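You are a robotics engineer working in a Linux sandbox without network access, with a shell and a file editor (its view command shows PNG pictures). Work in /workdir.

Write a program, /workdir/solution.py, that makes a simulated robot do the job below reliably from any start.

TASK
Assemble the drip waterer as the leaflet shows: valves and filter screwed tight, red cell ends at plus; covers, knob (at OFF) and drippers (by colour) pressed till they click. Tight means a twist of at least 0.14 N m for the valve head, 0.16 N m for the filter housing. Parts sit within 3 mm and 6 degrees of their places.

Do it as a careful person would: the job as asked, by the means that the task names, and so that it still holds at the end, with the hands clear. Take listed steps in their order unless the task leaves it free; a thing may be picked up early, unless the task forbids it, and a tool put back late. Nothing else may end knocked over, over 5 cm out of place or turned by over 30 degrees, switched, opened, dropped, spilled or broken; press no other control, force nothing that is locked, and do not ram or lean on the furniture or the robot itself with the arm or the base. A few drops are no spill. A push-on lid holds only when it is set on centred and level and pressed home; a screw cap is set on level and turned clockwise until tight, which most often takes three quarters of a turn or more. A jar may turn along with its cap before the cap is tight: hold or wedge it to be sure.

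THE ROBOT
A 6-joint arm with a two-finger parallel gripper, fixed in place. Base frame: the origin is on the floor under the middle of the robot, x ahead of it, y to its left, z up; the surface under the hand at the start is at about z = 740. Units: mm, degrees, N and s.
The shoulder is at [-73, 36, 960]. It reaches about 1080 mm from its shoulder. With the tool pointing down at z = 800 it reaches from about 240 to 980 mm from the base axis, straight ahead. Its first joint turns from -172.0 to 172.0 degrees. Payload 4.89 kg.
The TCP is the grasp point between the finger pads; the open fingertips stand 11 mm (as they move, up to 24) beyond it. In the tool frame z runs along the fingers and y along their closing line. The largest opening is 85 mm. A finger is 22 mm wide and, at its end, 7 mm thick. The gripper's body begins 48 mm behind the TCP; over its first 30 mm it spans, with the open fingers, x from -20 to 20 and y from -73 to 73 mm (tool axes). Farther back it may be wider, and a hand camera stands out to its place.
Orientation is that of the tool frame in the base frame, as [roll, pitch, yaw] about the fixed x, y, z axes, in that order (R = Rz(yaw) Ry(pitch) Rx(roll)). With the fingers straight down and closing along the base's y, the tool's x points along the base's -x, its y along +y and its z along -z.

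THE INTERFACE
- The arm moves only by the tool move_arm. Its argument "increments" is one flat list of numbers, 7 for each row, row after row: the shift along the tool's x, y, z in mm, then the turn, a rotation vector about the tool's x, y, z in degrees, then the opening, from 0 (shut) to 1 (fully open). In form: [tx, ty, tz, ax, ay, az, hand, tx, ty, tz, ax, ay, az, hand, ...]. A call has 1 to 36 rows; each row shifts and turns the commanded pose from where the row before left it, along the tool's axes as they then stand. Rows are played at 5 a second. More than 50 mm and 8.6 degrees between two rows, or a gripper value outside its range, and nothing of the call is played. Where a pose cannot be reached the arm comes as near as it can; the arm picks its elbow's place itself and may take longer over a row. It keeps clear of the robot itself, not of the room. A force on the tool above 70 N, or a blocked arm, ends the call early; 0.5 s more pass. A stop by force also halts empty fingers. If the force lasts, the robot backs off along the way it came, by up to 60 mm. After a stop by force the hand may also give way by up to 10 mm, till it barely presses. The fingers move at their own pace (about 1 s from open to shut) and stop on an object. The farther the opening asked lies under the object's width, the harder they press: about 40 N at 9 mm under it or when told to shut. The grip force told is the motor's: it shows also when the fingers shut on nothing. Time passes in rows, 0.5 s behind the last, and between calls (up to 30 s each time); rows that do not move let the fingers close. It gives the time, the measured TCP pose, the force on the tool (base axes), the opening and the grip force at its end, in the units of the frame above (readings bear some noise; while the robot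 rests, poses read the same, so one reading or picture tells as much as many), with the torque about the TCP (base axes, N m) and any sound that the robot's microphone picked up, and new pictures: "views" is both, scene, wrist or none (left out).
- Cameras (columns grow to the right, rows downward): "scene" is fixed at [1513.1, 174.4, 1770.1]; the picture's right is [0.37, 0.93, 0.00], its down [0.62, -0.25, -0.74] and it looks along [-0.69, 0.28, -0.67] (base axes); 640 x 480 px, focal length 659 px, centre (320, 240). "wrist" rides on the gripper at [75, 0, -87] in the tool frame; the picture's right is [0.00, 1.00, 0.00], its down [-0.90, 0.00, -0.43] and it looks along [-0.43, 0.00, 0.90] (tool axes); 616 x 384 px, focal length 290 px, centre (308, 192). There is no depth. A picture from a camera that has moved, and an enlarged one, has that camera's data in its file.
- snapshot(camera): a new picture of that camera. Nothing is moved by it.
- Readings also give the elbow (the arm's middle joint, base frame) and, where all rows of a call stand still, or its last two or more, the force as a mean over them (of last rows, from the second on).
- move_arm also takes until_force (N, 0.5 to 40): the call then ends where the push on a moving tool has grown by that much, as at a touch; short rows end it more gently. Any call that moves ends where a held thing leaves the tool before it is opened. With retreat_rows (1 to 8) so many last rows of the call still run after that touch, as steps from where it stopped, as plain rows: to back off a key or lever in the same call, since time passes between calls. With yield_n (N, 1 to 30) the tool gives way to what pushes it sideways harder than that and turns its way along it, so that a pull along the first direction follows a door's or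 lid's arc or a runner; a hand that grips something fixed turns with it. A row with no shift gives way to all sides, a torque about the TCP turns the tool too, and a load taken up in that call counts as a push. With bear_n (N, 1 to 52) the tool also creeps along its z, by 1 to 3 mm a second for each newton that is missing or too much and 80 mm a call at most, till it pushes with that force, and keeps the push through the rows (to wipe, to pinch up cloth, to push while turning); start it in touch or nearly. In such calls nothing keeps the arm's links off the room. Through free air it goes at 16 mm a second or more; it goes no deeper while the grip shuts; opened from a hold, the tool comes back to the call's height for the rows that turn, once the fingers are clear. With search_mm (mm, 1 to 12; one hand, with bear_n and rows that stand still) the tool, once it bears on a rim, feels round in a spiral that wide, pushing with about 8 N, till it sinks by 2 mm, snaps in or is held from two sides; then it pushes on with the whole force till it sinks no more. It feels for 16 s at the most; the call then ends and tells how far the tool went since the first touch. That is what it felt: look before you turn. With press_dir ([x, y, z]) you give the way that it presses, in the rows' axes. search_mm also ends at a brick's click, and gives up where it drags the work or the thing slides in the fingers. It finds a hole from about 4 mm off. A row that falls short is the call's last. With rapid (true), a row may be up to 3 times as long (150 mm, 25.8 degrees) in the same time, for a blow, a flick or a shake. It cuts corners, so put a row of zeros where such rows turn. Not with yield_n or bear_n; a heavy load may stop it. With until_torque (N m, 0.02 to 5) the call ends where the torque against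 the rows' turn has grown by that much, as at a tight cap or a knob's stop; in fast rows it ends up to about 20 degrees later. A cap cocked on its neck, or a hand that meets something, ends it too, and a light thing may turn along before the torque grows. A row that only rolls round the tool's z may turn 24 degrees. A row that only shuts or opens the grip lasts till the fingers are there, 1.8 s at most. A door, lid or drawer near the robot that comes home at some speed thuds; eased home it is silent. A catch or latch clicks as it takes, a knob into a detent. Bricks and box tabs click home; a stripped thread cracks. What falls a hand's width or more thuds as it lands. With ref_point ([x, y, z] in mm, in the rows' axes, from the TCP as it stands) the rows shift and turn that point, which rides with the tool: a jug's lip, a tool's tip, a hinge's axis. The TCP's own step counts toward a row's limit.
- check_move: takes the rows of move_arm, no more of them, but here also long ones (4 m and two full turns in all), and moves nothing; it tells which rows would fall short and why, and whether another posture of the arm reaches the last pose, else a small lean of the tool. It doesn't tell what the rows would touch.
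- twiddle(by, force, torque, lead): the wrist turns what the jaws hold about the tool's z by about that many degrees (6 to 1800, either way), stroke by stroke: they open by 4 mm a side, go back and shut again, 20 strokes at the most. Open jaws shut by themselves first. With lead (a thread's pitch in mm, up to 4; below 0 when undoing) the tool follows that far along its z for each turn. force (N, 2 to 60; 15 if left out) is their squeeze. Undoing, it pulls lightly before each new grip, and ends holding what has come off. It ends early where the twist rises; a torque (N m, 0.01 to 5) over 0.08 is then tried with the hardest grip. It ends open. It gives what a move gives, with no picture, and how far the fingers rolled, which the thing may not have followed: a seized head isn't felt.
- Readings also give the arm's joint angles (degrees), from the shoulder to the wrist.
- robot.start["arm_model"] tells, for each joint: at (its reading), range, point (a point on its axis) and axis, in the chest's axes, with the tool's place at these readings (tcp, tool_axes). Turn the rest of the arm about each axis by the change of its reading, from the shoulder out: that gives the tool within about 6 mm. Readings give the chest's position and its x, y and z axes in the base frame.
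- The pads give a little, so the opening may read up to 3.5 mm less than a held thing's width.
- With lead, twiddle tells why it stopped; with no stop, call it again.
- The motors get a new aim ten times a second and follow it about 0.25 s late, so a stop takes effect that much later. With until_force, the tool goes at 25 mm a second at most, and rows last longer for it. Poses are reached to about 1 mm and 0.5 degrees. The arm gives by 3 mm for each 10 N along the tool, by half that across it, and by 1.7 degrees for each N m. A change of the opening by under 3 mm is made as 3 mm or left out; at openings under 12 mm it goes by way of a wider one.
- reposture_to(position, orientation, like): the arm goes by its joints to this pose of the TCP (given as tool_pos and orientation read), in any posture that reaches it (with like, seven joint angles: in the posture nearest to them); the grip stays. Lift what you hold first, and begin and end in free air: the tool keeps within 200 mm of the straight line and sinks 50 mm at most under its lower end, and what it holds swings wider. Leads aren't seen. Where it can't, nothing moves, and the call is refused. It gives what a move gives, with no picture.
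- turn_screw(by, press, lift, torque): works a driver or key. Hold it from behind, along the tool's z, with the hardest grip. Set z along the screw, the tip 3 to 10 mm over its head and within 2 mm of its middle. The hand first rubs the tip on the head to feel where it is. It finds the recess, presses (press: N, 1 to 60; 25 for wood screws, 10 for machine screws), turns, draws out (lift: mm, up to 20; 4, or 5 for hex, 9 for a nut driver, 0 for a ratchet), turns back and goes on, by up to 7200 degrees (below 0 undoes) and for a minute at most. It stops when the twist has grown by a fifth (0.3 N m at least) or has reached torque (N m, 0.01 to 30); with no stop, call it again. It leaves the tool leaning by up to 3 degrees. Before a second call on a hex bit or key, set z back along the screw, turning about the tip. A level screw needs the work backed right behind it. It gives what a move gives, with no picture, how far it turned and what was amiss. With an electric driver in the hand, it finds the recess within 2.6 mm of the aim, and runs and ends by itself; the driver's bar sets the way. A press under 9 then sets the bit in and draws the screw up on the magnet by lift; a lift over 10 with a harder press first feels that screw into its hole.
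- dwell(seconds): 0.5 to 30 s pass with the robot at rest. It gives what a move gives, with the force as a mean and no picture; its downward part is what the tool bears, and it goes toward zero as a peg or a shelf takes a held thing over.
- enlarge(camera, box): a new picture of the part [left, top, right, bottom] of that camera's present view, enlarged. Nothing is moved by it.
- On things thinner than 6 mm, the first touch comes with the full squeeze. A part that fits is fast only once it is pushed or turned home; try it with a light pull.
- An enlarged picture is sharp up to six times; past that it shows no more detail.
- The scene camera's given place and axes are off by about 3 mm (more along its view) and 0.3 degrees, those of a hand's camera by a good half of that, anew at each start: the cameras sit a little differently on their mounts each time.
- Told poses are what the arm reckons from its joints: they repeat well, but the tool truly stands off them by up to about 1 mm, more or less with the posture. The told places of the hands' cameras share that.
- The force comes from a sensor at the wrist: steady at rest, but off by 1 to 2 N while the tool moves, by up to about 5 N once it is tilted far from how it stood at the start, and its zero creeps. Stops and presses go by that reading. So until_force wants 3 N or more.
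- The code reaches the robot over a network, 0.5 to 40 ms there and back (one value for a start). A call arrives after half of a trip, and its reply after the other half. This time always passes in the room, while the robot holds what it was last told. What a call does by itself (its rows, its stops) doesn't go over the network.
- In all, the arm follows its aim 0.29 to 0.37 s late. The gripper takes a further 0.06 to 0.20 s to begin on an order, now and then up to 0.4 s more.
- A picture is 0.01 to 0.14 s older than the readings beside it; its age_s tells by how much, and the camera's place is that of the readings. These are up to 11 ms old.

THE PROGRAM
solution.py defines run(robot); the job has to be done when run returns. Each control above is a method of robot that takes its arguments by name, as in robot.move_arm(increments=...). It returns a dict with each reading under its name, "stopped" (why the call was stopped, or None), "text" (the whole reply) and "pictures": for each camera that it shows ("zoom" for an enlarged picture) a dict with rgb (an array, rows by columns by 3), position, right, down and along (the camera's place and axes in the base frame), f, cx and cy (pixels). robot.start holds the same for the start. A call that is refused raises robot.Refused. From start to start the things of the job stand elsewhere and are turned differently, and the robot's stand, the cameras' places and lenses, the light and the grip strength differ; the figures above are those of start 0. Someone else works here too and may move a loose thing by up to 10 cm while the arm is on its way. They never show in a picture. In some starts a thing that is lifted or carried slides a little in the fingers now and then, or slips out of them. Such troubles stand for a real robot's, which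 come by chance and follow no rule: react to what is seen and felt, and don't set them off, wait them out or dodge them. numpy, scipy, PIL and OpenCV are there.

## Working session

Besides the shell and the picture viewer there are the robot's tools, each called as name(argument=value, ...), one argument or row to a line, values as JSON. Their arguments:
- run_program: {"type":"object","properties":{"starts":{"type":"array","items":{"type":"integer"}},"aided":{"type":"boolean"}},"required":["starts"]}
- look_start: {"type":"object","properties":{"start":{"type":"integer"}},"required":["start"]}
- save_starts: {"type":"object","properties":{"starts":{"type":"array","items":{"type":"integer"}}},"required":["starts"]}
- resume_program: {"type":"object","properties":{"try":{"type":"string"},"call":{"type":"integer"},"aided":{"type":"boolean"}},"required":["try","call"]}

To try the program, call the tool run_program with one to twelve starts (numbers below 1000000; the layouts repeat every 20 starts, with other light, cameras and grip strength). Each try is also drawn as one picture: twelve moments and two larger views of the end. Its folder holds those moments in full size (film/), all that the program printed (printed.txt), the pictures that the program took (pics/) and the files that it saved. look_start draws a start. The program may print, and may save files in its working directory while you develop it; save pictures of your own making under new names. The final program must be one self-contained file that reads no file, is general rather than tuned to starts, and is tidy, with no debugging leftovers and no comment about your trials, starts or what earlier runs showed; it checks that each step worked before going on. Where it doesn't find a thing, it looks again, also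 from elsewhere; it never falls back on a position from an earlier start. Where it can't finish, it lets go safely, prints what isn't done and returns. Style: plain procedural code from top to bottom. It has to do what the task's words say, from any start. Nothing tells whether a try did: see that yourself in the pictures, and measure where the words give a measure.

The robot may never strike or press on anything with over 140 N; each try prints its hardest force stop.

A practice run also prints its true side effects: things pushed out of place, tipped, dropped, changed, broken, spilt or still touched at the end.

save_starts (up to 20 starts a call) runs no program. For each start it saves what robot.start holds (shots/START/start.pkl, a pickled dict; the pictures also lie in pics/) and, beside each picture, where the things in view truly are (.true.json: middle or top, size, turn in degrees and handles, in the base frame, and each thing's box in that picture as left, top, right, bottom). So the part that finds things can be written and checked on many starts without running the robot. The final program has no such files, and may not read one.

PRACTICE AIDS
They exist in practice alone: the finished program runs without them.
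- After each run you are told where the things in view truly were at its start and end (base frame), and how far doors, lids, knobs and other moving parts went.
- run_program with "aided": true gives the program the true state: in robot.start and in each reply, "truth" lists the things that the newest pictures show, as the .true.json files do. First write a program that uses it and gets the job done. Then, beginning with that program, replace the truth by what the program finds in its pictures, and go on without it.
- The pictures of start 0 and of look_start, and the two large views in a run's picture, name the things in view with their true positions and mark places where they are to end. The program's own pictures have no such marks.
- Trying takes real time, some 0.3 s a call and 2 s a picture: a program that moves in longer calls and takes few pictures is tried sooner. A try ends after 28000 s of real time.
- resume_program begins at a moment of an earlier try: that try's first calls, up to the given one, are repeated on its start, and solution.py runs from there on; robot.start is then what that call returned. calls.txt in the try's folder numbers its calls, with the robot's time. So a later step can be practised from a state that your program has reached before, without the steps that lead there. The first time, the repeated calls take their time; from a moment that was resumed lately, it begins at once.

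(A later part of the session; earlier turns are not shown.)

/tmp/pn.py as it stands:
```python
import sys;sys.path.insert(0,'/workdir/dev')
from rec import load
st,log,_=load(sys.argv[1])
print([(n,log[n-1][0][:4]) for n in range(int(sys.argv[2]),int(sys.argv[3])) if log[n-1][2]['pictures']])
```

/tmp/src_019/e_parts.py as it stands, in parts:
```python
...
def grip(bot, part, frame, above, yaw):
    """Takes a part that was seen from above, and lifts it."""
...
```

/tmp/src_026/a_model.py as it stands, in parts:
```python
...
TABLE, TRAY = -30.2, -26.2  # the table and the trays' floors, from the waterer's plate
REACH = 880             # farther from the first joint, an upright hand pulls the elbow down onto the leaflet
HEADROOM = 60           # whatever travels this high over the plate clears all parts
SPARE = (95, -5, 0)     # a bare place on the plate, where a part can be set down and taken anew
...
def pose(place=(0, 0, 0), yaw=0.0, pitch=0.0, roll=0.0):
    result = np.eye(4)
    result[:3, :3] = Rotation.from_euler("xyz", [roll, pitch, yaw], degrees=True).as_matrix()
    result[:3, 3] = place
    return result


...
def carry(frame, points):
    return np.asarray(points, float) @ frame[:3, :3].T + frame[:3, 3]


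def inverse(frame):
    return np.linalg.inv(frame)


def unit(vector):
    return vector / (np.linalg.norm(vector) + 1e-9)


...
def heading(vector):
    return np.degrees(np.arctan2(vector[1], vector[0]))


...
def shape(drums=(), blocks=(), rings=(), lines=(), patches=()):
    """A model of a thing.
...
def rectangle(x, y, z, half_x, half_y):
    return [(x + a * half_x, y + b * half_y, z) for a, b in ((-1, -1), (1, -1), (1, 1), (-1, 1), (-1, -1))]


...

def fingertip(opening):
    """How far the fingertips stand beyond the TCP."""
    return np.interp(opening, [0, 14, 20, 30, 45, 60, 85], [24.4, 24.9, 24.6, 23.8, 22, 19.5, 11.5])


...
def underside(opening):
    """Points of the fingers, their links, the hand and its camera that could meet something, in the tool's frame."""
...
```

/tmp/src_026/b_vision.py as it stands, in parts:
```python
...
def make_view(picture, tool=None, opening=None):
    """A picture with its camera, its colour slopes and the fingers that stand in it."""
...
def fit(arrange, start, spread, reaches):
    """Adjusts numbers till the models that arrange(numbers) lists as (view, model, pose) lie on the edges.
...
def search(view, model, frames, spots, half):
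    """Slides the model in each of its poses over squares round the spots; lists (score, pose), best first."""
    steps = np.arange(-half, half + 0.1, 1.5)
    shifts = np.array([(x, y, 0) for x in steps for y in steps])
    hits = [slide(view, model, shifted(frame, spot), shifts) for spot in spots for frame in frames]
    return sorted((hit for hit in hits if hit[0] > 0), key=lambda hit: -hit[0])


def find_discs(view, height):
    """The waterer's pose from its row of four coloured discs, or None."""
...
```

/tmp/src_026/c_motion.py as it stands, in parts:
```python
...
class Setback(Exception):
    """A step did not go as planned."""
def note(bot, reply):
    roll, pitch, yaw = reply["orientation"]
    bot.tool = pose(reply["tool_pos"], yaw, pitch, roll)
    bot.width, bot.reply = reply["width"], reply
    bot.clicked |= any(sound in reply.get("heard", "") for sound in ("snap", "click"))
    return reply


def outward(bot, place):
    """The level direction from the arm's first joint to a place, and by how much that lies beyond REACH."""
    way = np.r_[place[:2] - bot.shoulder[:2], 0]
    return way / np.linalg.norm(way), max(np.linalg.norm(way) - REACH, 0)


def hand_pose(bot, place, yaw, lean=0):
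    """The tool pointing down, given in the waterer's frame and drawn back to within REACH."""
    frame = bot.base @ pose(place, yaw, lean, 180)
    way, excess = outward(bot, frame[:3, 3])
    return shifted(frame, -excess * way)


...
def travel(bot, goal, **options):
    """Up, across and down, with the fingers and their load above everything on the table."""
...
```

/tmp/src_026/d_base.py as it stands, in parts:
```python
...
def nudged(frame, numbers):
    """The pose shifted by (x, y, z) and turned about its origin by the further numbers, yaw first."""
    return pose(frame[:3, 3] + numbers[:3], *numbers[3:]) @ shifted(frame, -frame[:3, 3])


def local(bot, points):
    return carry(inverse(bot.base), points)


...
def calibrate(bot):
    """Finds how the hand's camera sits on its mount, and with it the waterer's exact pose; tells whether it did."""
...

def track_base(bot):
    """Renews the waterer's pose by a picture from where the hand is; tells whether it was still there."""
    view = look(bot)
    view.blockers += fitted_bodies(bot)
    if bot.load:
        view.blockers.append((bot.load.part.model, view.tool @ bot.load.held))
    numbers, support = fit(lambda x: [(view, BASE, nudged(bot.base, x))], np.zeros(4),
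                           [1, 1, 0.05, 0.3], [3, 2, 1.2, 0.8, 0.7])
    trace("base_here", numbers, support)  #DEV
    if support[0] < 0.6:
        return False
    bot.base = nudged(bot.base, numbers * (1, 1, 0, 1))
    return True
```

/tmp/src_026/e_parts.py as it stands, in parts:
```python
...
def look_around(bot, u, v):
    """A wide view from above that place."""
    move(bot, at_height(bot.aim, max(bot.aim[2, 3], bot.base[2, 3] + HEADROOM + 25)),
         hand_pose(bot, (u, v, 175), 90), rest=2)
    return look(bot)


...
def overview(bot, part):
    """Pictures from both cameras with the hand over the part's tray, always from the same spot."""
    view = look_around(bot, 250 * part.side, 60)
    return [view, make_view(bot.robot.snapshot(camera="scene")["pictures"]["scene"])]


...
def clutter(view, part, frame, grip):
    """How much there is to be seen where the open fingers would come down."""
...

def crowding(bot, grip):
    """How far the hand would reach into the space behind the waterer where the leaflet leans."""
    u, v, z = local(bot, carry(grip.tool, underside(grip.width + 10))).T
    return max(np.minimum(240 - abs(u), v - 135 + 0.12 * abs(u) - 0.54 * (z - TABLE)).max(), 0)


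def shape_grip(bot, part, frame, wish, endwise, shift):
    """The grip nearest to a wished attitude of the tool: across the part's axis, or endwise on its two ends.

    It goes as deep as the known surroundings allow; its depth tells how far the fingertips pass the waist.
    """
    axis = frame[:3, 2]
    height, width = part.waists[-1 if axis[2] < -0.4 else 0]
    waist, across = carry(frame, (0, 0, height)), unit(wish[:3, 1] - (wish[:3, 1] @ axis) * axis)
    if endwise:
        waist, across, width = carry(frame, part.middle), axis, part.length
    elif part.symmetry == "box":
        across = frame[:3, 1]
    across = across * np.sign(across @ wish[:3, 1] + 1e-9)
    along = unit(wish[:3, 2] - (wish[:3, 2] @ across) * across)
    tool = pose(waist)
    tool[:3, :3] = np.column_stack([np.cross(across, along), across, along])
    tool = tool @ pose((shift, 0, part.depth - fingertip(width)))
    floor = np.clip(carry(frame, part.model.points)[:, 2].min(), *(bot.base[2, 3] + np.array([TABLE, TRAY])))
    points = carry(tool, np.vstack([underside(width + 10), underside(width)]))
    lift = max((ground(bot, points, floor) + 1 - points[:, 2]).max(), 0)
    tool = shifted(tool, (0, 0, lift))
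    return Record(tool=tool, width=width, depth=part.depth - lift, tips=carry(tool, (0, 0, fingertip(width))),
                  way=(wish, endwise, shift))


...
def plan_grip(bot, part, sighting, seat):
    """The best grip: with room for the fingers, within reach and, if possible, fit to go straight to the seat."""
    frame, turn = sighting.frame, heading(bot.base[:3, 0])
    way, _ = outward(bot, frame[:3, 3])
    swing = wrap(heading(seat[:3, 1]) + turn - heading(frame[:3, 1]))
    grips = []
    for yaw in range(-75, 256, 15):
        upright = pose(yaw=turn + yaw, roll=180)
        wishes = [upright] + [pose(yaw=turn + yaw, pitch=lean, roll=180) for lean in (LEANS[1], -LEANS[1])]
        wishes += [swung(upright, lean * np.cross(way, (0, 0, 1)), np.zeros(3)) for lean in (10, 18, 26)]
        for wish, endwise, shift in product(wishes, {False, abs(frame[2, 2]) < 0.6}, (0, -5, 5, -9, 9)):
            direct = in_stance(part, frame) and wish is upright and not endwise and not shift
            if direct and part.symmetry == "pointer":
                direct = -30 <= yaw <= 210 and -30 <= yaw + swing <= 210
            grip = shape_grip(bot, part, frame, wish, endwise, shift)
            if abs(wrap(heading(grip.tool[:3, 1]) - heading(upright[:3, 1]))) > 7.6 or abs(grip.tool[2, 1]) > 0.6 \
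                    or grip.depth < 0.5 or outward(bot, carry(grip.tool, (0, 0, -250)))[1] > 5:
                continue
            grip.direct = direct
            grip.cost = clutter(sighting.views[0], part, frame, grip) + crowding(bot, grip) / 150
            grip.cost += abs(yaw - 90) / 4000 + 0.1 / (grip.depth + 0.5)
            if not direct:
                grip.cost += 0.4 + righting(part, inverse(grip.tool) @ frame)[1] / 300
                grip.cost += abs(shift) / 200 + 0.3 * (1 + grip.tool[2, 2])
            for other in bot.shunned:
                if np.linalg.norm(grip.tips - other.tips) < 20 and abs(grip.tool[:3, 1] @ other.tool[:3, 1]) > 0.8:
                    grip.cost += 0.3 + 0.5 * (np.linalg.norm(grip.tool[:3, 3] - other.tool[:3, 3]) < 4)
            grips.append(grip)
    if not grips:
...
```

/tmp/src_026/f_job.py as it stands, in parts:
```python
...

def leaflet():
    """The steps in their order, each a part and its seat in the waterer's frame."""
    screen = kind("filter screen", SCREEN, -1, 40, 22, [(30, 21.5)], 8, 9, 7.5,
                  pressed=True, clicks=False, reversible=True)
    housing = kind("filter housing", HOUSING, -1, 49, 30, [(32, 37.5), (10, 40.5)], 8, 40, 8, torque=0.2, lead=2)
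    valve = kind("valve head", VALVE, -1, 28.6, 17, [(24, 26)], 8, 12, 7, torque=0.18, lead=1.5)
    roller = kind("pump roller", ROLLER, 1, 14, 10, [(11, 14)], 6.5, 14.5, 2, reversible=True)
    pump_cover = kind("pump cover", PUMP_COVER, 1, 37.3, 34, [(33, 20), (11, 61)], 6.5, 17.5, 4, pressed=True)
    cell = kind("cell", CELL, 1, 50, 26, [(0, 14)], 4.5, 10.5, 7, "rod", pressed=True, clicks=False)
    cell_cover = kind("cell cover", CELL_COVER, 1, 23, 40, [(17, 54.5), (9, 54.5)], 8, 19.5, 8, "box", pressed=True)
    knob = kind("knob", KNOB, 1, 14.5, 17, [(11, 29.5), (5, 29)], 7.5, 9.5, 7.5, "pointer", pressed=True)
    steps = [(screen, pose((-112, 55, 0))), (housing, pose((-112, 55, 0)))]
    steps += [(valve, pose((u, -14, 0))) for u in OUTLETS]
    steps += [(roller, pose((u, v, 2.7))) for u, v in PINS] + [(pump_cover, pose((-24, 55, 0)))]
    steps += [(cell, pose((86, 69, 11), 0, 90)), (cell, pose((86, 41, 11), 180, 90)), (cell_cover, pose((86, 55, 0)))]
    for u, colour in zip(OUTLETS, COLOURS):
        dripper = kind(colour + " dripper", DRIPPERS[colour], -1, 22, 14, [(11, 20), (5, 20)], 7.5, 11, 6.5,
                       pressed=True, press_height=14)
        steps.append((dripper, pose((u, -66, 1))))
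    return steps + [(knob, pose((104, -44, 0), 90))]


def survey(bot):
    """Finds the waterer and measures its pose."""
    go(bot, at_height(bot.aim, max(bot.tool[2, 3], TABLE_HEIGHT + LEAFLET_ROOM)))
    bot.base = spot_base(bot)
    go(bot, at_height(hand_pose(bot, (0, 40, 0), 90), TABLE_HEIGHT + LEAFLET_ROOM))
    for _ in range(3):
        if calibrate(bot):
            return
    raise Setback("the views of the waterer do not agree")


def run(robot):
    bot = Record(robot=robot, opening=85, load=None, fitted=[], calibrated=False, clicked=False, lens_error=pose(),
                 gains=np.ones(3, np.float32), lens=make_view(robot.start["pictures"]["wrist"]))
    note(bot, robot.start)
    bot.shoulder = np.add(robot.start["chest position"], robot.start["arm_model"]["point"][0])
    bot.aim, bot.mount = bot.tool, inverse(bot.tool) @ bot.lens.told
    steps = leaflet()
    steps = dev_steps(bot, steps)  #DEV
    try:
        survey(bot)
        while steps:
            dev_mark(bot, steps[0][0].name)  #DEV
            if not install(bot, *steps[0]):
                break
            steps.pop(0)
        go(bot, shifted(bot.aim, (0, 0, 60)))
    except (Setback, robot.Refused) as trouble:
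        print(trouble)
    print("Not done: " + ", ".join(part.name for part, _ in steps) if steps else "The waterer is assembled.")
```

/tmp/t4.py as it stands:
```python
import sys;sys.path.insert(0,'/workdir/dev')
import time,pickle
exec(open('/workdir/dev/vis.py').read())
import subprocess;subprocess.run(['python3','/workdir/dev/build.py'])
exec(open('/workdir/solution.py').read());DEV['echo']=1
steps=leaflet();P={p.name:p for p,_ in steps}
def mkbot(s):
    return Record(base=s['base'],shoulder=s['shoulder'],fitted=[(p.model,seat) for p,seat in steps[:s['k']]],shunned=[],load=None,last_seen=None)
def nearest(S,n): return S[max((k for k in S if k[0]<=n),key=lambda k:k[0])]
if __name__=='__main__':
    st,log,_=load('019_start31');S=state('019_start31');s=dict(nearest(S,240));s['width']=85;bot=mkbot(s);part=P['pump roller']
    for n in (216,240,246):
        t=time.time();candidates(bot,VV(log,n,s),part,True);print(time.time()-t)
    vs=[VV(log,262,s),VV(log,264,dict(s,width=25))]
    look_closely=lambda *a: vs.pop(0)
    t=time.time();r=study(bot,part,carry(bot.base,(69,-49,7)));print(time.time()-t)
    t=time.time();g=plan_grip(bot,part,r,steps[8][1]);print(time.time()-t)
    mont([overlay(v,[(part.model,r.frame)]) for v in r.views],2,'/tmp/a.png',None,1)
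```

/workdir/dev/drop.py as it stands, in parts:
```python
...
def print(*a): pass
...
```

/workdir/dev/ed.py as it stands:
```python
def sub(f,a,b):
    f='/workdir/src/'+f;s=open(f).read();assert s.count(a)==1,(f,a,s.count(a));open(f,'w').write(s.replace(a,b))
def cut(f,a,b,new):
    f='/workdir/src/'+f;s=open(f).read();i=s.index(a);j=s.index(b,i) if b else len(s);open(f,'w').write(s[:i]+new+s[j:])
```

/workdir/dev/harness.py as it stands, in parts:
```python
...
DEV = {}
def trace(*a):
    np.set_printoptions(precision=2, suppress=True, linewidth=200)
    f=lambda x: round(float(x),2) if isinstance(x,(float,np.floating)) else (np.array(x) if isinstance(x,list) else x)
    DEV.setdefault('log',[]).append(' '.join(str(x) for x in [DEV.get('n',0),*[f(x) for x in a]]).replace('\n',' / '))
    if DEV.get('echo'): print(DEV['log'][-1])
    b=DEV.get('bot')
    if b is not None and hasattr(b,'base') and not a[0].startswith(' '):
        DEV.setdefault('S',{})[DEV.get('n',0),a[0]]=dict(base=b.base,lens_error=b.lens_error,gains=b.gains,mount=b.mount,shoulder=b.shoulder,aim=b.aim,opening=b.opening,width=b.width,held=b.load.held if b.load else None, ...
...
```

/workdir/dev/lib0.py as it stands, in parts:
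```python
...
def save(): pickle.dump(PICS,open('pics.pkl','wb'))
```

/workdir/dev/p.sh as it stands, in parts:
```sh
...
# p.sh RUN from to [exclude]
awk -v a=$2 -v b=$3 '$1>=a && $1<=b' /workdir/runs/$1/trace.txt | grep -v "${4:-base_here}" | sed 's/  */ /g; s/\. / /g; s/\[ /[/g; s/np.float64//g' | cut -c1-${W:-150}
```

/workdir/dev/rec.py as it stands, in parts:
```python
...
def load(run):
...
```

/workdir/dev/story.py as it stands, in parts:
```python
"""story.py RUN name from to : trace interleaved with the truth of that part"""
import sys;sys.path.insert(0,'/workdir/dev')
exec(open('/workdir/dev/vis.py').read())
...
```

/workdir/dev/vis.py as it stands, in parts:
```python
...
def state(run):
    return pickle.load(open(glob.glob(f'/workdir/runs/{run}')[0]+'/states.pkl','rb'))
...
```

View /tmp/a.png

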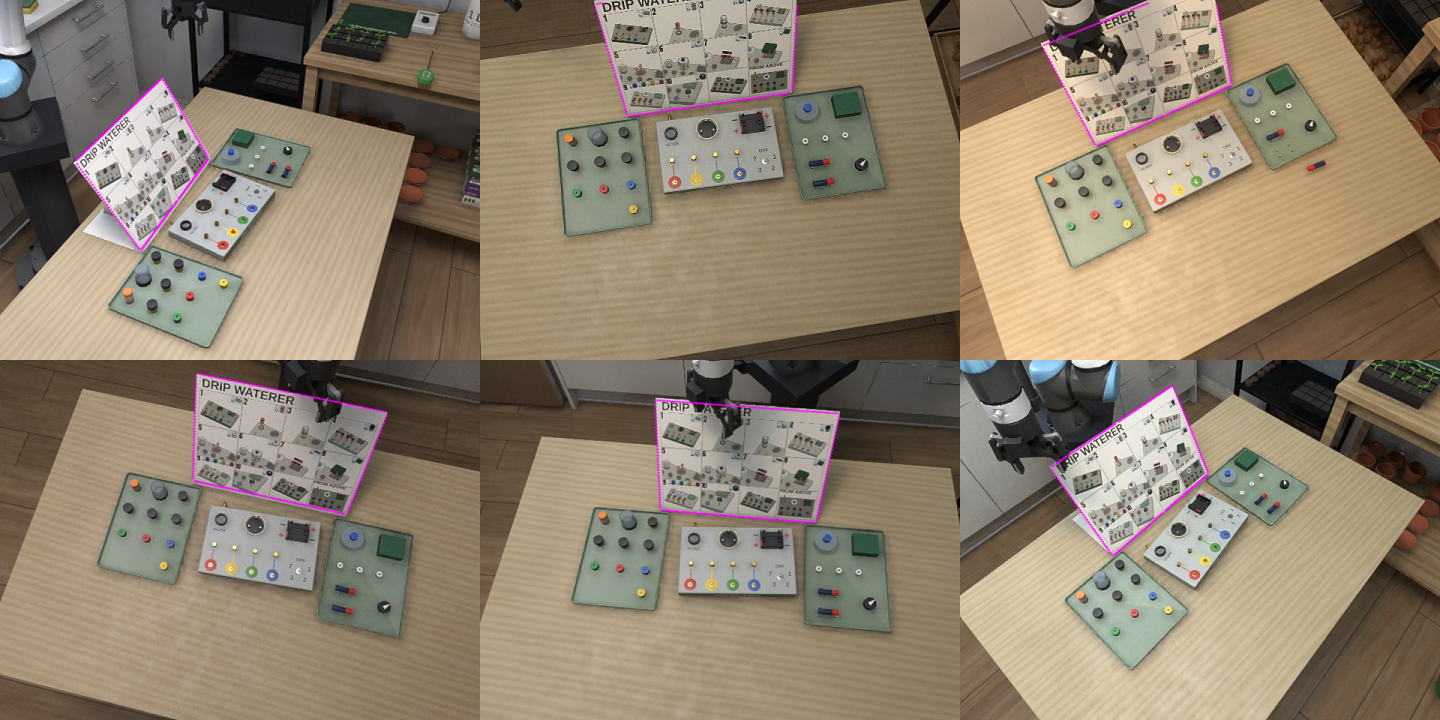

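```bash
cd /workdir && cat > /tmp/lf3.py <<'E'
exec(open('/tmp/lf2.py').read().split("def one")[0])
R=pickle.load(open('/tmp/lf.pkl','rb'));D=[]
for r in R:
    st=pickle.load(open(f'/workdir/shots/{r[0]}/start.pkl','rb'));v=V(st['pictures']['scene']);B=find_discs(v,770.2)
    D.append((int(r[0])%20,v,B,B@pose((r[1][0],r[1][1],TABLE),r[1][3])))
def M(w,d,h,z): return shape(lines=[[(-w,0,z),(0,0,z),(w,0,z),(w,d,h),(0,d,h),(-w,d,h),(-w,0,z)]])
def ev(a):
    m=M(*a);by={};S=[]
    for k,v,B,F in D:
        x,s=fit(lambda x:[(v,m,nudged(F,x))],np.zeros(4),[10,10,.01,2],[14,8,5,3]);by.setdefault(k,[]).append((inverse(B)@nudged(F,x))[:2,3]);S.append(s[0])
    return a,np.mean(S).round(3),np.mean([np.std(p,0) for p in by.values()],0),np.mean(by[5],0)
if __name__=='__main__':
    from multiprocessing import Pool
    with Pool(2) as p:
        for r in p.map(ev,[(210,d,h,z) for d,h in ((130,270),(136,265),(141,265),(141,260),(148,262),(155,260)) for z in (0,4)]): print(*r)
E
python3 /tmp/lf3.py
```

```text
(210, 130, 270, 0) 0.583 [2.78 3.87] [  6.63 142.75]
(210, 130, 270, 4) 0.571 [2.96 3.85] [  5.93 140.57]
(210, 136, 265, 0) 0.627 [2.74 4.2 ] [  6.18 142.78]
(210, 136, 265, 4) 0.62 [2.74 4.21] [  5.51 140.56]
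(210, 141, 265, 0) 0.689 [2.37 3.26] [  6.12 142.74]
(210, 141, 265, 4) 0.691 [2.06 3.45] [  5.49 140.58]
(210, 141, 260, 0) 0.666 [2.93 4.2 ] [  6.24 142.74]
(210, 141, 260, 4) 0.67 [2.52 4.21] [  5.6  140.57]
(210, 148, 262, 0) 0.696 [3.02 2.61] [  6.71 142.87]
(210, 148, 262, 4) 0.711 [2.28 2.56] [  6.39 140.51]
(210, 155, 260, 0) 0.751 [3.45 2.64] [  6.64 142.36]
(210, 155, 260, 4) 0.756 [2.68 2.59] [  6.14 141.03]
```

```bash
cd /workdir && sed -i 's/for d,h in ((130,270).*for z in (0,4)\]/for d,h,z in ((155,265,2),(162,265,2),(170,265,2),(178,265,2),(185,265,2),(190,265,2),(162,260,2),(170,260,2),(165,255,2))]/' /tmp/lf3.py && python3 /tmp/lf3.py
```

```text
(210, 155, 265, 2) 0.669 [3.06 3.49] [  6.49 141.21]
(210, 162, 265, 2) 0.628 [3.73 3.61] [  6.05 141.08]
(210, 170, 265, 2) 0.604 [4.54 3.85] [  6.38 141.64]
(210, 178, 265, 2) 0.584 [4.68 3.26] [  7.04 141.61]
(210, 185, 265, 2) 0.59 [5.04 3.31] [  7.08 141.61]
(210, 190, 265, 2) 0.583 [5.01 3.36] [  6.94 141.61]
(210, 162, 260, 2) 0.626 [3.88 3.55] [  5.78 141.31]
(210, 170, 260, 2) 0.605 [4.69 3.52] [  6.94 141.62]
(210, 165, 255, 2) 0.618 [4.14 3.52] [  5.85 141.18]
```

```bash
cd /workdir && cat > /tmp/e10.py <<'E'
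import sys;sys.path.insert(0,'/workdir/dev')
from ed import *
sub('a_model.py','''

def fingertip(''','''
LEAFLET = shape(
    lines=[carry(pose(roll=LEAFLET_SLOPE), rectangle(x, 150, 0, 105, 150)[k:k + 4]) for x, k in ((105, 0),)],
    patches=[])


def fingertip(''') if 0 else None
sub('a_model.py','''

def fingertip(''','''
LEAFLET = shape(lines=[[(x, 151 * k, 261 * k) for x, k in ((0, 0), (210, 0), (210, 1), (0, 1), (-210, 1), (-210, 0), (0, 0))]],
                patches=[("grey", [(x, 151 * k, 261 * k) for x in range(-200, 201, 40) for k in (0.03, 0.5, 0.97)])])


def fingertip(''')
sub('d_base.py','''def track_base(''','''def find_leaflet(bot):
    """Takes the pose of the leaflet, which leans behind the waterer, from the scene camera."""
    frames = [pose(yaw=heading(bot.base[:3, 0]) + turn) for turn in range(-16, 17)]
    for attempt in range(3):
        if attempt:
            look_around(bot, 300 * (-1) ** attempt, -100)
        view = look_at_scene(bot)
        for _, frame in search(view, LEAFLET, frames, [carry(bot.base, (0, 145, TABLE + 2))], 51)[:1]:
            numbers, support = fit(lambda x: [(view, LEAFLET, nudged(frame, x))], np.zeros(4), [5, 5, 0.01, 2], [8, 5, 3])
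            trace("leaflet", local(bot, nudged(frame, numbers)[:3, 3]), heading(nudged(frame, numbers)[:3, 0]), support)  #DEV
            if support[0] > 0.35:
                return nudged(frame, numbers)
    raise Setback("the leaflet is nowhere in sight")


def leaflet_gap(bot, points):
    """How near the points come to the leaflet."""
    places = carry(inverse(bot.leaflet @ pose(roll=60)), points)
    return np.linalg.norm(places - places.clip((-210, 0, -150), (210, 303, 0)), axis=-1).min()


def track_base(''')
sub('c_motion.py','''def hand_pose(''','''def forearm(bot, tool):
    """Points along the middle of the arm's wrist joints and its forearm, for a pose of the tool."""
    hand = carry(tool, (0, 0, -242))
    offset = np.degrees(np.arcsin(min(133 / np.linalg.norm((hand - bot.shoulder)[:2]), 1)))
    side = carry(pose(yaw=-90 - offset), outward(bot, hand)[0])
    inner = hand - 100 * unit(np.cross(side, tool[:3, 2]))
    outer = inner + 127 * side
    span = np.linalg.norm(bot.shoulder - outer)
    bend = np.arccos(min((392 ** 2 + span ** 2 - 425 ** 2) / (2 * 392 * span), 1))
    elbow = outer + 392 * Rotation.from_rotvec(-bend * side).apply(unit(bot.shoulder - outer))
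    return np.vstack([np.linspace(hand, inner, 3), np.linspace(inner, outer, 4), np.linspace(outer, elbow, 14)])


def hand_pose(''')
s=open('/workdir/src/c_motion.py').read()
open('/workdir/src/c_motion.py','w').write(s+'''

def look_at_scene(bot):
    return make_view(bot.robot.snapshot(camera="scene")["pictures"]["scene"])
''')
sub('e_parts.py','''    view = look_around(bot, 250 * part.side, 60)
    return [view, make_view(bot.robot.snapshot(camera="scene")["pictures"]["scene"])]
''','''    return [look_around(bot, 250 * part.side, 60), look_at_scene(bot)]
''')
E
python3 /tmp/e10.py; cat > /tmp/lf4.py <<'E'
exec(open('/tmp/t6.py').read().split("def cases")[0])
def one(run):
    global look_at_scene
    st,log,_=load(run);S=state(run);s=nearest(S,18);bot=mkbot(s)
    ns=[n+1 for n,(m,k,r) in enumerate(log) if 'scene' in r['pictures']]
    look_at_scene=lambda b: make_view(pic(log,ns[0]) if ns else st['pictures']['scene'])
    DEV['log']=[];bot.leaflet=find_leaflet(bot);out=[];err=0
    names=sorted((k[0],v['args'][0]) for k,v in S.items() if k[1]=='==')
    for n,(m,k,r) in enumerate(log):
        T=pose(r['tool_pos'],*r['orientation'][::-1]);F=forearm(bot,T)
        e=np.linalg.norm(F[-1]-r['elbow']);err=max(err,e)
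        out.append((leaflet_gap(bot,F),leaflet_gap(bot,carry(T,underside(r['width']))),n+1,local(bot,T[:3,3]).round().astype(int).tolist(),int(np.degrees(np.arccos(-T[2,2].clip(-1,1))))))
    a=min(out);b=min(out,key=lambda o:o[1])
    return f"{run[1:3]}/{run[9:]} v{local(bot,bot.leaflet[:3,3])[1]:.0f} e{err:.0f} arm {a[0]:.0f} @{a[2]} {a[3]} t{a[4]} | hand {b[1]:.0f} @{b[2]} {b[3]}".replace(', ',',')
if __name__=='__main__':
    from multiprocessing import Pool
    with Pool(2) as p: print('\n'.join(p.map(one,[d.split('/')[-1] for d in sorted(glob.glob('/workdir/runs/02[056]*'))])))
E
python3 /tmp/lf4.py
```

```text
multiprocessing.pool.RemoteTraceback: 
"""
Traceback (most recent call last):
  File "/tmp/lf4.py", line 10, in one
    T=pose(r['tool_pos'],*r['orientation'][::-1]);F=forearm(bot,T)
           ~^^^^^^^^^^^^
KeyError: 'tool_pos'
"""

The above exception was the direct cause of the following exception:

Traceback (most recent call last):
  File "/tmp/lf4.py", line 17, in <module>
    with Pool(2) as p: print('\n'.join(p.map(one,[d.split('/')[-1] for d in sorted(glob.glob('/workdir/runs/02[056]*'))])))
                                       ~~~~~^^^^^^^^^^^^^^^^^^^^^^^^^^^^^^^^^^^^^^^^^^^^^^^^^^^^^^^^^^^^^^^^^^^^^^^^^^^^^
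KeyError: 'tool_pos'
```

```bash
cd /workdir && sed -i "s/^        T=pose(r\['tool_pos'\]/        if 'tool_pos' not in r: continue\n        T=pose(r['tool_pos']/" /tmp/lf4.py && python3 /tmp/lf4.py 2>&1 | tail -30
```

```text
multiprocessing.pool.RemoteTraceback: 
"""
Traceback (most recent call last):
  File "/tmp/lf4.py", line 7, in one
    DEV['log']=[];bot.leaflet=find_leaflet(bot);out=[];err=0
                              ~~~~~~~~~~~~^^^^^
  File "<string>", line 701, in find_leaflet
  File "<string>", line 821, in look_around
AttributeError: 'types.SimpleNamespace' object has no attribute 'aim'
"""

The above exception was the direct cause of the following exception:

Traceback (most recent call last):
  File "/tmp/lf4.py", line 18, in <module>
    with Pool(2) as p: print('\n'.join(p.map(one,[d.split('/')[-1] for d in sorted(glob.glob('/workdir/runs/02[056]*'))])))
                                       ~~~~~^^^^^^^^^^^^^^^^^^^^^^^^^^^^^^^^^^^^^^^^^^^^^^^^^^^^^^^^^^^^^^^^^^^^^^^^^^^^^
AttributeError: 'types.SimpleNamespace' object has no attribute 'aim'
```

```bash
cd /workdir && cat > /tmp/e11.py <<'E'
import sys;sys.path.insert(0,'/workdir/dev')
from ed import *
cut('d_base.py','def find_leaflet(','def leaflet_gap(','''def find_leaflet(bot):
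    """The pose of the leaflet behind the waterer, from the scene camera; the arm steps aside if it is in the way."""
    frames = [pose(yaw=heading(bot.base[:3, 0]) + turn) for turn in range(-16, 17)]
    view, fits = make_view(bot.robot.start["pictures"]["scene"]), []
    for u in (0, 330, -330):
        if u:
            travel(bot, hand_pose(bot, (u, -100, 175), 90), rest=2)
            view = look_at_scene(bot)
        for _, frame in search(view, LEAFLET, frames, [carry(bot.base, (0, 145, TABLE + 2))], 51)[:3]:
            numbers, support = fit(lambda x: [(view, LEAFLET, nudged(frame, x))], np.zeros(4),
                                   [10, 10, 0.01, 2], [14, 8, 5, 3])
            fits.append((support[0], nudged(frame, numbers)))
        support, frame = max(fits, key=lambda entry: entry[0], default=(0, None))
        trace("leaflet", local(bot, frame[:3, 3]), heading(frame[:3, 0]), support)  #DEV
        if support > (0.15 if u < 0 else 0.45):
            return frame
    raise Setback("the leaflet is nowhere in sight")


''')
E
python3 /tmp/e11.py; sed -i "s/^    look_at_scene=.*/    bot.robot=Record(start=st)/" /tmp/lf4.py; cat > /tmp/lf5.py <<'E'
exec(open('/tmp/t6.py').read().split("def cases")[0])
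def one(d):
    st=pickle.load(open(d+'/start.pkl','rb'));bot=Record(robot=Record(start=st),base=find_discs(make_view(st['pictures']['scene']),770.2));DEV['log']=[]
    try: F=find_leaflet(bot)
    except Exception: pass
    return int(d.split('/')[-1])%20,re.findall(r'-?\d+\.?\d*',DEV['log'][0])[1:]
if __name__=='__main__':
    from multiprocessing import Pool
    with Pool(2) as p: R=p.map(one,sorted(glob.glob('/workdir/shots/*')))
    X=np.array([[k]+[float(t) for t in r] for k,r in R]);print('support',np.sort(X[:,5])[:12],'yaw',X[:,4].min(),X[:,4].max())
    print('dev',np.sort([np.abs(x[1:3]-np.median(X[X[:,0]==x[0],1:3],0)).max() for x in X])[-8:])
E
python3 /tmp/lf5.py; python3 /tmp/lf4.py 2>&1 | tail -30
```

```text
support [0.51 0.52 0.54 0.54 0.55 0.56 0.57 0.57 0.6  0.6  0.61 0.62] yaw 133.48 135.88
dev [5.83 5.84 5.91 5.97 6.18 6.99 7.36 8.14]
20/40 v145 e6 arm 79 @82 [-232,64,13] t0 | hand 12 @82 [-232,64,13]
20/41 v130 e6 arm 67 @87 [-226,76,12] t0 | hand 11 @87 [-226,76,12]
20/42 v176 e6 arm 91 @105 [-217,124,12] t0 | hand 26 @104 [-217,125,12]
20/43 v159 e7 arm 83 @78 [-224,109,13] t0 | hand 9 @78 [-224,109,13]
20/44 v137 e6 arm 84 @104 [-207,122,13] t0 | hand 7 @104 [-207,122,13]
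20/45 v144 e7 arm 83 @82 [-212,98,34] t0 | hand 22 @82 [-212,98,34]
20/46 v149 e6 arm 57 @83 [-214,110,13] t0 | hand 18 @83 [-214,110,13]
20/47 v144 e6 arm 66 @90 [-218,80,14] t0 | hand 16 @90 [-218,80,14]
20/48 v130 e7 arm 64 @83 [-204,96,13] t0 | hand 6 @83 [-204,96,13]
20/49 v138 e6 arm 60 @83 [-241,88,12] t0 | hand 12 @83 [-241,88,12]
20/50 v154 e7 arm 58 @86 [-218,106,16] t0 | hand 11 @86 [-218,106,16]
20/51 v137 e6 arm 75 @85 [-224,105,12] t0 | hand 6 @85 [-224,105,12]
25/58 v156 e6 arm 61 @129 [-219,109,12] t0 | hand 45 @58 [-285,113,20]
25/62 v169 e6 arm 60 @242 [91,21,29] t26 | hand 53 @242 [91,21,29]
25/63 v159 e6 arm 82 @85 [-223,111,13] t0 | hand 35 @59 [-288,109,19]
25/64 v137 e6 arm 78 @130 [-206,122,13] t0 | hand 23 @294 [87,71,42]
26/58 v156 e7 arm 62 @86 [-220,108,11] t0 | hand 45 @61 [-285,113,20]
26/62 v170 e6 arm 90 @212 [-217,125,13] t0 | hand 34 @363 [239,88,24]
26/65 v149 e7 arm 70 @52 [-182,63,7] t25 | hand 31 @373 [241,73,25]
26/66 v138 e7 arm 47 @141 [-213,112,13] t0 | hand 22 @79 [-277,120,19]
26/67 v128 e6 arm 53 @355 [19,73,65] t24 | hand 15 @593 [178,102,25]
26/68 v127 e8 arm 32 @830 [86,66,36] t15 | hand 4 @829 [86,67,36]
26/69 v146 e7 arm 54 @354 [35,82,61] t12 | hand 32 @144 [-240,88,14]
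26/70 v99 e7 arm 0 @55 [-189,3,2] t25 | hand 0 @133 [-217,108,14]
```

```bash
cd /workdir && ls runs/020_start46/film | head -14 | tr '\n' ' '; cat > /tmp/lf6.py <<'E'
exec(open('/tmp/t6.py').read().split("def cases")[0])
from PIL import Image
def one(run):
    st,log,_=load(run);S=state(run);s=nearest(S,18);bot=mkbot(s);bot.robot=Record(start=st)
    DEV['log']=[];F0=find_leaflet(bot);out=[];p0=st['pictures']['scene']
    pics=[(n+1,pic(log,n+1)) for n,(m,k,r) in enumerate(log) if 'scene' in r['pictures']]
    if not pics:
        for f in sorted(glob.glob(f'/workdir/runs/{run}/film/*'))[-3:]:
            im=np.array(Image.open(f).convert('RGB'))
            if im.shape[:2]==p0['rgb'].shape[:2]: pics.append((f[-8:-4],dict(p0,rgb=im)))
    F=F0;last=np.zeros(3)
    for n,p in pics:
        v=make_view(p);x,sup=fit(lambda x:[(v,LEAFLET,nudged(F,x))],np.zeros(4),[10,10,.01,2],[20,14,8,5,3])
        if sup[0]>0.5:
            F=nudged(F,x);L=inverse(F0)@F;d=np.r_[L[:2,3],heading(L[:3,0])*3.6]
            if abs(d-last).max()>4.5: out.append((n,d.round().astype(int).tolist()));last=d
    return run[1:3]+'/'+run[9:]+' '+DEV['log'][0][10:]+' '+str(len(pics))+' '+str(out[:5]).replace(', ',',')
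if __name__=='__main__':
    from multiprocessing import Pool
    with Pool(2) as p: print('\n'.join(p.map(one,[d.split('/')[-1] for d in sorted(glob.glob('/workdir/runs/02[056]*'))])))
E
python3 /tmp/lf6.py 2>&1 | tail -25
```

```text
00_0s.png 01_22s.png 02_48s.png 03_66s.png 04_92s.png 05_196s.png 06_315s.png 07_509s.png 08_684s.png 09_802s.png 10_994s.png 11_1145s.png 20/40 [-15.46 145.1  -28.2 ] 134.28 0.91 0 []
20/41 [ -7.53 129.64 -28.2 ] 135.14 0.56 0 []
20/42 [ 16.98 176.23 -28.2 ] 134.95 0.73 0 []
20/43 [ -5.37 159.28 -28.2 ] 134.78 0.91 0 []
20/44 [ 29.58 136.54 -28.2 ] 135.8 0.46 0 []
20/45 [ 10.77 143.9  -28.2 ] 135.09 0.75 0 []
20/46 [ -1.61 148.51 -28.2 ] 134.94 0.62 0 []
20/47 [ -9.03 144.32 -28.2 ] 136.19 0.81 0 []
20/48 [ 12.7  129.89 -28.2 ] 135.09 0.7 0 []
20/49 [-16.29 138.33 -28.2 ] 135.01 0.69 0 []
20/50 [ 10.64 153.82 -28.2 ] 134.88 0.91 0 []
20/51 [ -3.8  137.18 -28.2 ] 134.95 1.0 0 []
25/58 [ -0.56 156.1  -28.2 ] 134.44 0.62 13 []
25/62 [ 11.18 169.49 -28.2 ] 134.31 0.68 19 [(281,[-1,7,-1])]
25/63 [ -5.84 158.75 -28.2 ] 134.28 0.81 18 []
25/64 [ 15.7  137.22 -28.2 ] 134.65 0.92 18 []
26/58 [ -0.94 156.1  -28.2 ] 134.44 0.62 19 [(102,[-10,6,-12]),(218,[-17,6,-12]),(250,[-22,9,-15]),(373,[-17,6,-12]),(400,[-10,6,-12])]
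26/62 [ 12.29 169.51 -28.2 ] 134.3 0.67 26 []
26/65 [ 14.15 148.79 -28.2 ] 134.95 0.69 30 []
26/66 [-16.36 138.1  -28.2 ] 134.66 1.0 23 [(160,[-5,9,-7])]
26/67 [  6.55 128.02 -28.2 ] 134.87 0.93 43 []
26/68 [ 26.78 127.43 -28.2 ] 135.03 0.6 39 [(431,[6,12,10]),(609,[9,18,14]),(870,[0,32,1])]
26/69 [ -9.19 145.97 -28.2 ] 134.72 0.89 23 []
26/70 [ 11.86  98.5  -28.2 ] 135.53 0.47 35 []
```

```bash
cd /workdir && cat > /tmp/e12.py <<'E'
import sys;sys.path.insert(0,'/workdir/dev')
from ed import *
sub('d_base.py','''[carry(bot.base, (0, 145, TABLE + 2))], 51)[:3]''','''[carry(bot.base, (0, 150, TABLE + 2))], 39)[:3]''')
sub('d_base.py','''(0.15 if u < 0 else 0.45)''','''(0.2 if u < 0 else 0.55)''')
cut('e_parts.py','def crowding(','def shape_grip(','')
sub('e_parts.py','''for lean in (10, 18, 26)]''','''for lean in (-20, -10, 10, 18, 26)]''')
sub('e_parts.py','''            grip.direct = direct
            grip.cost = clutter(sighting.views[0], part, frame, grip) + crowding(bot, grip) / 150
''','''            room = leaflet_gap(bot, carry(grip.tool, underside(grip.width + 10)))
            if room < 8 or leaflet_gap(bot, forearm(bot, grip.tool)) < WRIST_ROOM:
                continue
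            grip.direct = direct
            grip.cost = clutter(sighting.views[0], part, frame, grip) + max(30 - room, 0) / 150
''')
sub('a_model.py','''HEADROOM = 60 ''','''WRIST_ROOM = 66         # the middle of the wrist and the forearm has to stay this far from the leaflet
HEADROOM = 60 ''')
sub('f_job.py','''        if calibrate(bot):
            return
''','''        if calibrate(bot):
            bot.leaflet = find_leaflet(bot)
            return
''')
sub('f_job.py','''def leaflet():''','''def leaflet_steps():''')
sub('f_job.py','''    steps = leaflet()''','''    steps = leaflet_steps()''')
E
python3 /tmp/e12.py; sed -i 's/steps=leaflet()/steps=leaflet_steps()/' /tmp/t4.py; cat > /tmp/lf7.py <<'E'
exec(open('/tmp/t6.py').read().split("def cases")[0])
def one(run):
    st,log,_=load(run);S=state(run);s=nearest(S,18);bot=mkbot(s);bot.robot=Record(start=st);DEV['log']=[]
    try: bot.leaflet=find_leaflet(bot)
    except AttributeError: return run+DEV['log'][0]
    names=sorted((k[0],v['args'][0]) for k,v in S.items() if k[1]=='==');out={}
    for n,(m,k,r) in enumerate(log):
        if 'tool_pos' not in r: continue
        T=pose(r['tool_pos'],*r['orientation'][::-1]);g=leaflet_gap(bot,forearm(bot,T));p=local(bot,T[:3,3])
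        nm=([x for a,x in names if a<=n+1] or ['survey'])[-1].replace('filter ','').replace('pump ','p')[:6]+('@' if abs(p[0])<140 else '')
        out[nm]=min(out.get(nm,999),g)
    return run[9:]+' v%d '%local(bot,bot.leaflet[:3,3])[1]+' '.join('%s %d'%(k,g) for k,g in out.items() if g<80)
if __name__=='__main__':
    from multiprocessing import Pool
    with Pool(2) as p: print('\n'.join(p.map(one,[d.split('/')[-1] for d in sorted(glob.glob('/workdir/runs/020*')+glob.glob('/workdir/runs/019*')+['026_start70'])])))
E
python3 /tmp/lf7.py 2>&1 | tail -30
```

```text
28 v138 valve  70
29 v138 valve  59
019_start300 leaflet [  4.47 161.92 -28.2 ] 134.48 0.52
019_start310 leaflet [ -0.72 143.95 -28.2 ] 134.95 0.53
33 v139 valve  67
019_start340 leaflet [  7.06 149.5  -28.2 ] 135.3 0.5
35 v131 valve  57 prolle@ 76
36 v127 valve  61
37 v144 
38 v155 valve  69
39 v173 
40 v145 valve  78
41 v129 valve  66
42 v176 
43 v159 
020_start440 leaflet [ 29.59 136.49 -28.2 ] 135.79 0.47
45 v143 
46 v148 housin 78 valve  56
47 v144 valve  66
48 v129 valve  63
49 v138 valve  59
50 v153 valve  58
51 v137 valve  75
026_start700 leaflet [ 27.62 131.62 -28.2 ] 128.56 0.24
```

```bash
cd /workdir && X='base_here|candid|in hand|seated|top press|change|recognise|closer'; python3 dev/story.py 026_start68 roller 362 580 "$X" | sed 's/TROUBLE //g; s/np.float64//g' | cut -c1-3300; python3 dev/story.py 026_start67 roller 253 420 "$X" | sed 's/TROUBLE //g'| cut -c1-2600;  python3 dev/story.py 026_start70 roller 356 380 "$X" | cut -c1-500; python3 dev/story.py 026_start67 'r cell' 703 800 "$X" | sed 's/TROUBLE //g'| cut -c1-1500
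```

```text
## 026_start68 roller
362 DROP pump roller [101 27 89] | 362 dropped on purpose | 371 study [183 24 -23 88 -34 0.88 0.84 0.92] | 371 plan 82 False -34 25 (False, -9) 5.17 0.72 | 377 met 10.22 | 377 the fingers met something | 386 study [183 23 -24 88 -35 0.91 0.76 0.93] | 386 plan 82 False 55 2 (, 9) 4.96 0.94 | 392 met 10.21 | 392 the fingers met something | 401 study [183 23 -25 88 -34 0.87 0.7 0.94] | 401 plan 70 False 146 0 (False, -9) 4.74 1.03 | 405 met 10.68 | 405 the fingers met something | 414 study [183 25 -20 73 -124 0.64 0.7 0.99] | 418 study [211 0 30 62 177 0.23 0.43 0.47] | 422 study [183 24 -25 89 145 0.9 0.79 0.99] | 422 plan 70 False -125 25 (, 9) 3.6 1.13 | 426 met 10.3 | 426 the fingers met something | 433 plan 690 True 30 0 (False, 0) 6.5 0.06 | 438 grip 13.6 [0.14 -0.24 -0.35] 1296.1 | 439   TRUE [275, -22, -7] tilt 0 yaw -2 | 440   TRUE [44, 4, 8] tilt 180 yaw -157 | 440 >> 1040.4 0.0 None stopped in row 15: the held thing left the tool; the commanded pose is now th | 440 it left the fingers | 447 plan 40 False 90 0 (False, 9) 6.5 0.51 | 452 grip 12.8 [0.41 -0.23 0.38] 1339.9 | 453   TRUE [44, 7, 14] tilt 159 yaw -159 | 453 aside ((0.1000001523085939), 0) | 454   TRUE [93, -6, 21] tilt 127 yaw -76 | 455   TRUE [92, -5, 10] tilt 127 yaw -76 | 457   TRUE [99, -5, 7] tilt 90 yaw -90 | 463 study [99 -5 6 86 1 0.95 0.8 0.79] | 463 plan 51 False 1 25 (False, -5) 3.11 0.68 | 468 grip 12.8 [-0.34 -0.27 -0.84] 1315.2 | 469   TRUE [99, -5, 19] tilt 90 yaw -90 | 469 aside ((-50.0), 0) | 470   TRUE [95, -5, 28] tilt 163 yaw 111 | 471   TRUE [97, -5, 13] tilt 163 yaw 111 | 473   TRUE [100, -6, 8] tilt 180 yaw 112 | 479 study [99 -5 8 0 0 0.95 0.92 1] | 479 plan 690 True 105 0 (False, 0) 6.5 0.1 | 485 grip 14.0 [-0.28 -0.17 0.35] 1331.9 | 486   TRUE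 [100, -6, 20] tilt 180 yaw 113 | 487   TRUE [-24, 72, 35] tilt 180 yaw 98 | 490   TRUE [-23, 72, 28] tilt 180 yaw 98 | 491   TRUE [-24, 71, 11] tilt 180 yaw 98 | 491 touch 0.64 [-0.22 0 0.64] False | 497 RESULT pump roller True | 497 == pump roller 1128.4 | 503 plan 690 True 60 0 (False, 0) 6.5 0.07 | 508 grip 12.8 [0.26 -0.2 0.27] 1285.9 | 509   TRUE [324, -25, -6] tilt 0 yaw -7 | 510   TRUE [-38, 47, 36] tilt 0 yaw 22 | 513   TRUE [-37, 46, 30] tilt 0 yaw 22 | 514   TRUE [-37, 46, 25] tilt 0 yaw 22 | 514 touch 13.29 [-0.22 0.2 13.29] False | 515 felt -0.01 [-0.54 0.86 -0.01] False it sank and bears again, or is h | 516   TRUE [-38, 47, 12] tilt 0 yaw 22 | 521 RESULT pump roller True | 521 == pump roller 1163.4 | 529 plan 657 True 15 0 (False, 0) 6.5 0.25 | 533 met 8.14 | 533 the fingers met something | 542 study [-58 -32 35 69 -180 0.21 0.67 0.65] | 546 study [-44 -64 40 93 165 0.24 0.21 0.66] | 550 study [-70 -7 29 93 173 0.31 0.08 0.6] | 554 study [182 23 -24 89 145 0.9 0.7 0.97] | 554 plan 74 False 145 25 (False, -5) 2.63 0.71 | 558 met 5.43 | 558 the fingers met something | 567 study [-59 -33 34 69 -180 0.25 0.62 0.69] | 571 study [-44 -64 40 93 164 0.27 0.23 0.65] | 575 study [-19 153 -19 88 91 0.65 0.54 0.89] | 579 study [182 23 -24 88 -35 0.87 0.75 0.96] | 579 plan 80 False 55 2 (, 9) 4.8 0.94
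## 026_start67 roller
253 DROP pump roller [98 44 90] | 253 dropped on purpose | 262 study [176 28 -24 0 0 0.91 0.8 0.85] | 262 plan 585 True 165 0 (False, 0) 6.5 0.26 | 266 met 6.95 | 266 the fingers met something | 275 study [176 28 -23 0 0 0.89 0.88 0.82] | 275 plan 595 True 30 0 (False, 0) 6.5 0.27 | 279 met 7.11 | 279 the fingers met something | 288 study [176 28 -23 0 0 0.87 0.82 0.82] | 288 plan 601 True 120 0 (False, 0) 6.5 0.33 | 292 met 7.23 | 292 the fingers met something | 301 study [176 28 -23 0 0 0.89 0.83 0.86] | 301 plan 595 True 75 0 (False, 0) 6.5 0.32 | 305 met 7.18 | 305 the fingers met something | 312 plan 690 True 15 0 (False, 0) 6.5 0.06 | 317 grip 13.7 [-0.08 0.19 -0.38] 1239.9 | 318   TRUE [219, 6, -6] tilt 0 yaw 1 | 319   TRUE [-24, 72, 35] tilt 0 yaw 76 | 322   TRUE [-24, 72, 28] tilt 0 yaw 76 | 323   TRUE [-24, 72, 25] tilt 0 yaw 75 | 323 touch 14.43 [-0.13 -0.04 14.43] False | 324   TRUE [-25, 72, 11] tilt 0 yaw 72 | 324 felt 0.23 [-0.88 0.74 0.24] False it sank and bears again, or is h | 330 RESULT pump roller True | 330 == pump roller 836.9 | 336 plan 658 True 30 0 (False, 0) 6.5 0.06 | 341 grip 12.9 [0.35 -0.41 -0.47] 1217.9 | 342   TRUE [319, 9, -7] tilt 0 yaw 8 | 344   TRUE [23, 75, 8] tilt 90 yaw 68 | 345   TRUE [24, 74, 7] tilt 90 yaw 68 | 345 DROP pump roller [-38 47 89] | 345 dropped on purpose | 354 study [23 75 7 87 158 0.83 0.85 1] | 354 plan 80 False 158 25 (False, -9) 5.24 0.69 | 355 >> 876.8 23.9 None stopped in row 15: the arm was blocked; the commanded pose is now the measure | 355 stopped in row 15: the arm was blocked; the commanded pose is now the measured one | 364 study [144 160 -15 72 -95 0 0 0.28] | 368 study | 372 study | 374 plan 581 True 165 0 (False, 0) 6.5 0.26 | 378 met 7.13 | 378 the fingers met something | 387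 study [132 145 38 0 0 0 0 0.24] | 391 study [142 161 -19 90 -79 0 0 0.31] | 395 study | 399 study [175 28 -23 0 0 0.89 0.77 0.85] | 399 plan 589 True 30 0 (False, 0) 6.5 0.27 | 404 met 7.51 | 404 the fingers met something | 413 study | 417 study [142 163 -19 72 94 0 0 0.32]
## 026_start70 roller
356 DROP pump roller [-9 46 88] | 356 TROUBLE dropped on purpose | 365 study [92 55 8 89 -155 0.96 0.93 0.64] | 365 TROUBLE the fingers cannot get at it | 374 study [92 55 7 89 -155 0.97 0.93 0.63] | 374 TROUBLE the fingers cannot get at it
## 026_start67 r cell
703 DROP cell [96 -6 88] | 703 dropped on purpose | 712 study [100 -8 7 90 1 0.93 0.96 0.72] | 712 plan 55 True 1 0 (False, 0) 4.5 0.21 | 717 grip 14.4 [0.39 -0.25 -0.06] 1257.2 | 718   TRUE [99, -8, 20] tilt 35 yaw 1 | 719   TRUE [95, 10, 14] tilt 57 yaw 64 | 719 >> 1412.9 0.0 None stopped in row 14: the held thing left the tool; the commanded pose is now th | 719 it left the fingers | 728 study [95 11 13 75 65 0.98 0.91 0.85] | 728 plan 90 False 65 1 (False, 0) 4.5 0.59 | 735 grip 14.4 [-0.36 -0.06 -0.18] 1272.1 | 736   TRUE [95, 10, 26] tilt 57 yaw 64 | 736 aside ((15.036682425427799), (0.0)) | 737   TRUE [67, -15, 8] tilt 0 yaw 135 | 737 >> 1436.9 0.0 None stopped in row 8: the held thing left the tool; the commanded pose is now the | 737 it left the fingers | 738   TRUE [68, -14, 8] tilt 8 yaw 135 | 746 study [69 -14 7 90 135 0.83 0.91 0.83] | 746 plan 24 False 45 0 (, 5) 4.5 0.64 | 751 grip 50.2 [-0.2 0.08 0.49] 1254.9 | 752   TRUE [68, -16, 20] tilt 7 yaw 135 | 752 aside (0, 0) | 753   TRUE [95, -6, 22] tilt 7 yaw 179 | 754   TRUE [95, -6, 8] tilt 7 yaw 179 | 762 study [96 -5 6 90 180 0.89 0.92 0.66] | 762 plan 30 True 0 0 (False, 0) 4.5 0.25 | 769 grip 14.4 [-0.29 -0.15 0.57] 1259.1 | 770   TRUE [95, -4, 21] tilt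 11 yaw 179 | 771   TRUE [85, 42, 33] tilt 11 yaw 179 | 774   TRUE [86, 41, 26] tilt 11 yaw 179 | 775   TRUE [86, 41, 17] tilt 11 yaw 179 | 775 touch 4.53 [0.34 0.06 4.53] False | 776   TRUE [85, 40, 12] tilt 11 yaw 179 | 776 press 12 -0.47 False | 777 press 2
```

```bash
cd /workdir && python3 dev/story.py 026_start67 'cell cover' 792 860 'base_here|in hand|seated|top press|change' | sed 's/TROUBLE //g'| cut -c1-1800; python3 /tmp/pn.py 026_start67 792 812; python3 - <<'E'
from PIL import Image
im=Image.open('/workdir/runs/026_start67/film.png');im.crop((0,600,1280,1000)).save('/tmp/a.png')
E
```

```text
## 026_start67 cell cover
792 RESULT cell True | 792 == cell cover 1517.3 | 796 candidates [289 165 -17 0.46 0.61] [10 -46 12 0.27 0.37] | 798 recognise [288.35 165.18 -30.2] [0.34] 0.26 | 800   TRUE [289, 166, -13] tilt 0 yaw 33 | 800 candidates | 802 candidates | 804 candidates | 806 candidates | 808 candidates | 810 candidates | 812 candidates | 812 candidates [290 166 -18 0.53 0.63] [298 149 -0 0.2 0.76] [12 -47 11 0.18 0.33] [63 -36 37 0.22 0 | 812 candidates | 812 candidates | 812 candidates | 812 candidates [-98 -23 36 0.28 0.22] | 812 candidates [-30 -36 28 0.07 0.06] | 812 candidates | 812 candidates | 816 study [297 153 9 90 -57 0.51 0.04 0.9] | 816 it is nowhere in sight | 821 candidates [289 165 -17 0.46 0.61] [9 -49 10 0.2 0.45] | 823 recognise [289.44 163.46 -30.2] [0.21] 0.29 | 825 candidates | 827 candidates | 829 candidates | 831 candidates | 833 candidates | 835 candidates | 837 candidates | 837 candidates [289 165 -17 0.54 0.61] [299 149 2 0.18 0.71] [10 -48 12 0.16 0.46] [42 -62 36 0.14 0 | 837 candidates | 837 candidates | 837 candidates | 837 candidates [-105 -22 41 0.15 0.08] | 837 candidates [-31 -35 27 0.07 0.1] | 837 candidates | 837 candidates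 | 841 study [297 153 14 90 -58 0.41 0.02 0.68] | 841 it is nowhere in sight | 846 candidates [289 165 -17 0.45 0.61] [10 -47 11 0.21 0.45] | 848 recognise [289.25 163.4 -30.2] [0.19] 0.29 | 850 candidates | 852 candidates | 854 candidates | 856 candidates | 858 candidates | 860 candidates
[(792, 'enla'), (795, 'snap'), (796, 'snap'), (798, 'enla'), (800, 'snap'), (802, 'snap'), (804, 'snap'), (806, 'snap'), (808, 'snap'), (810, 'snap')]
```

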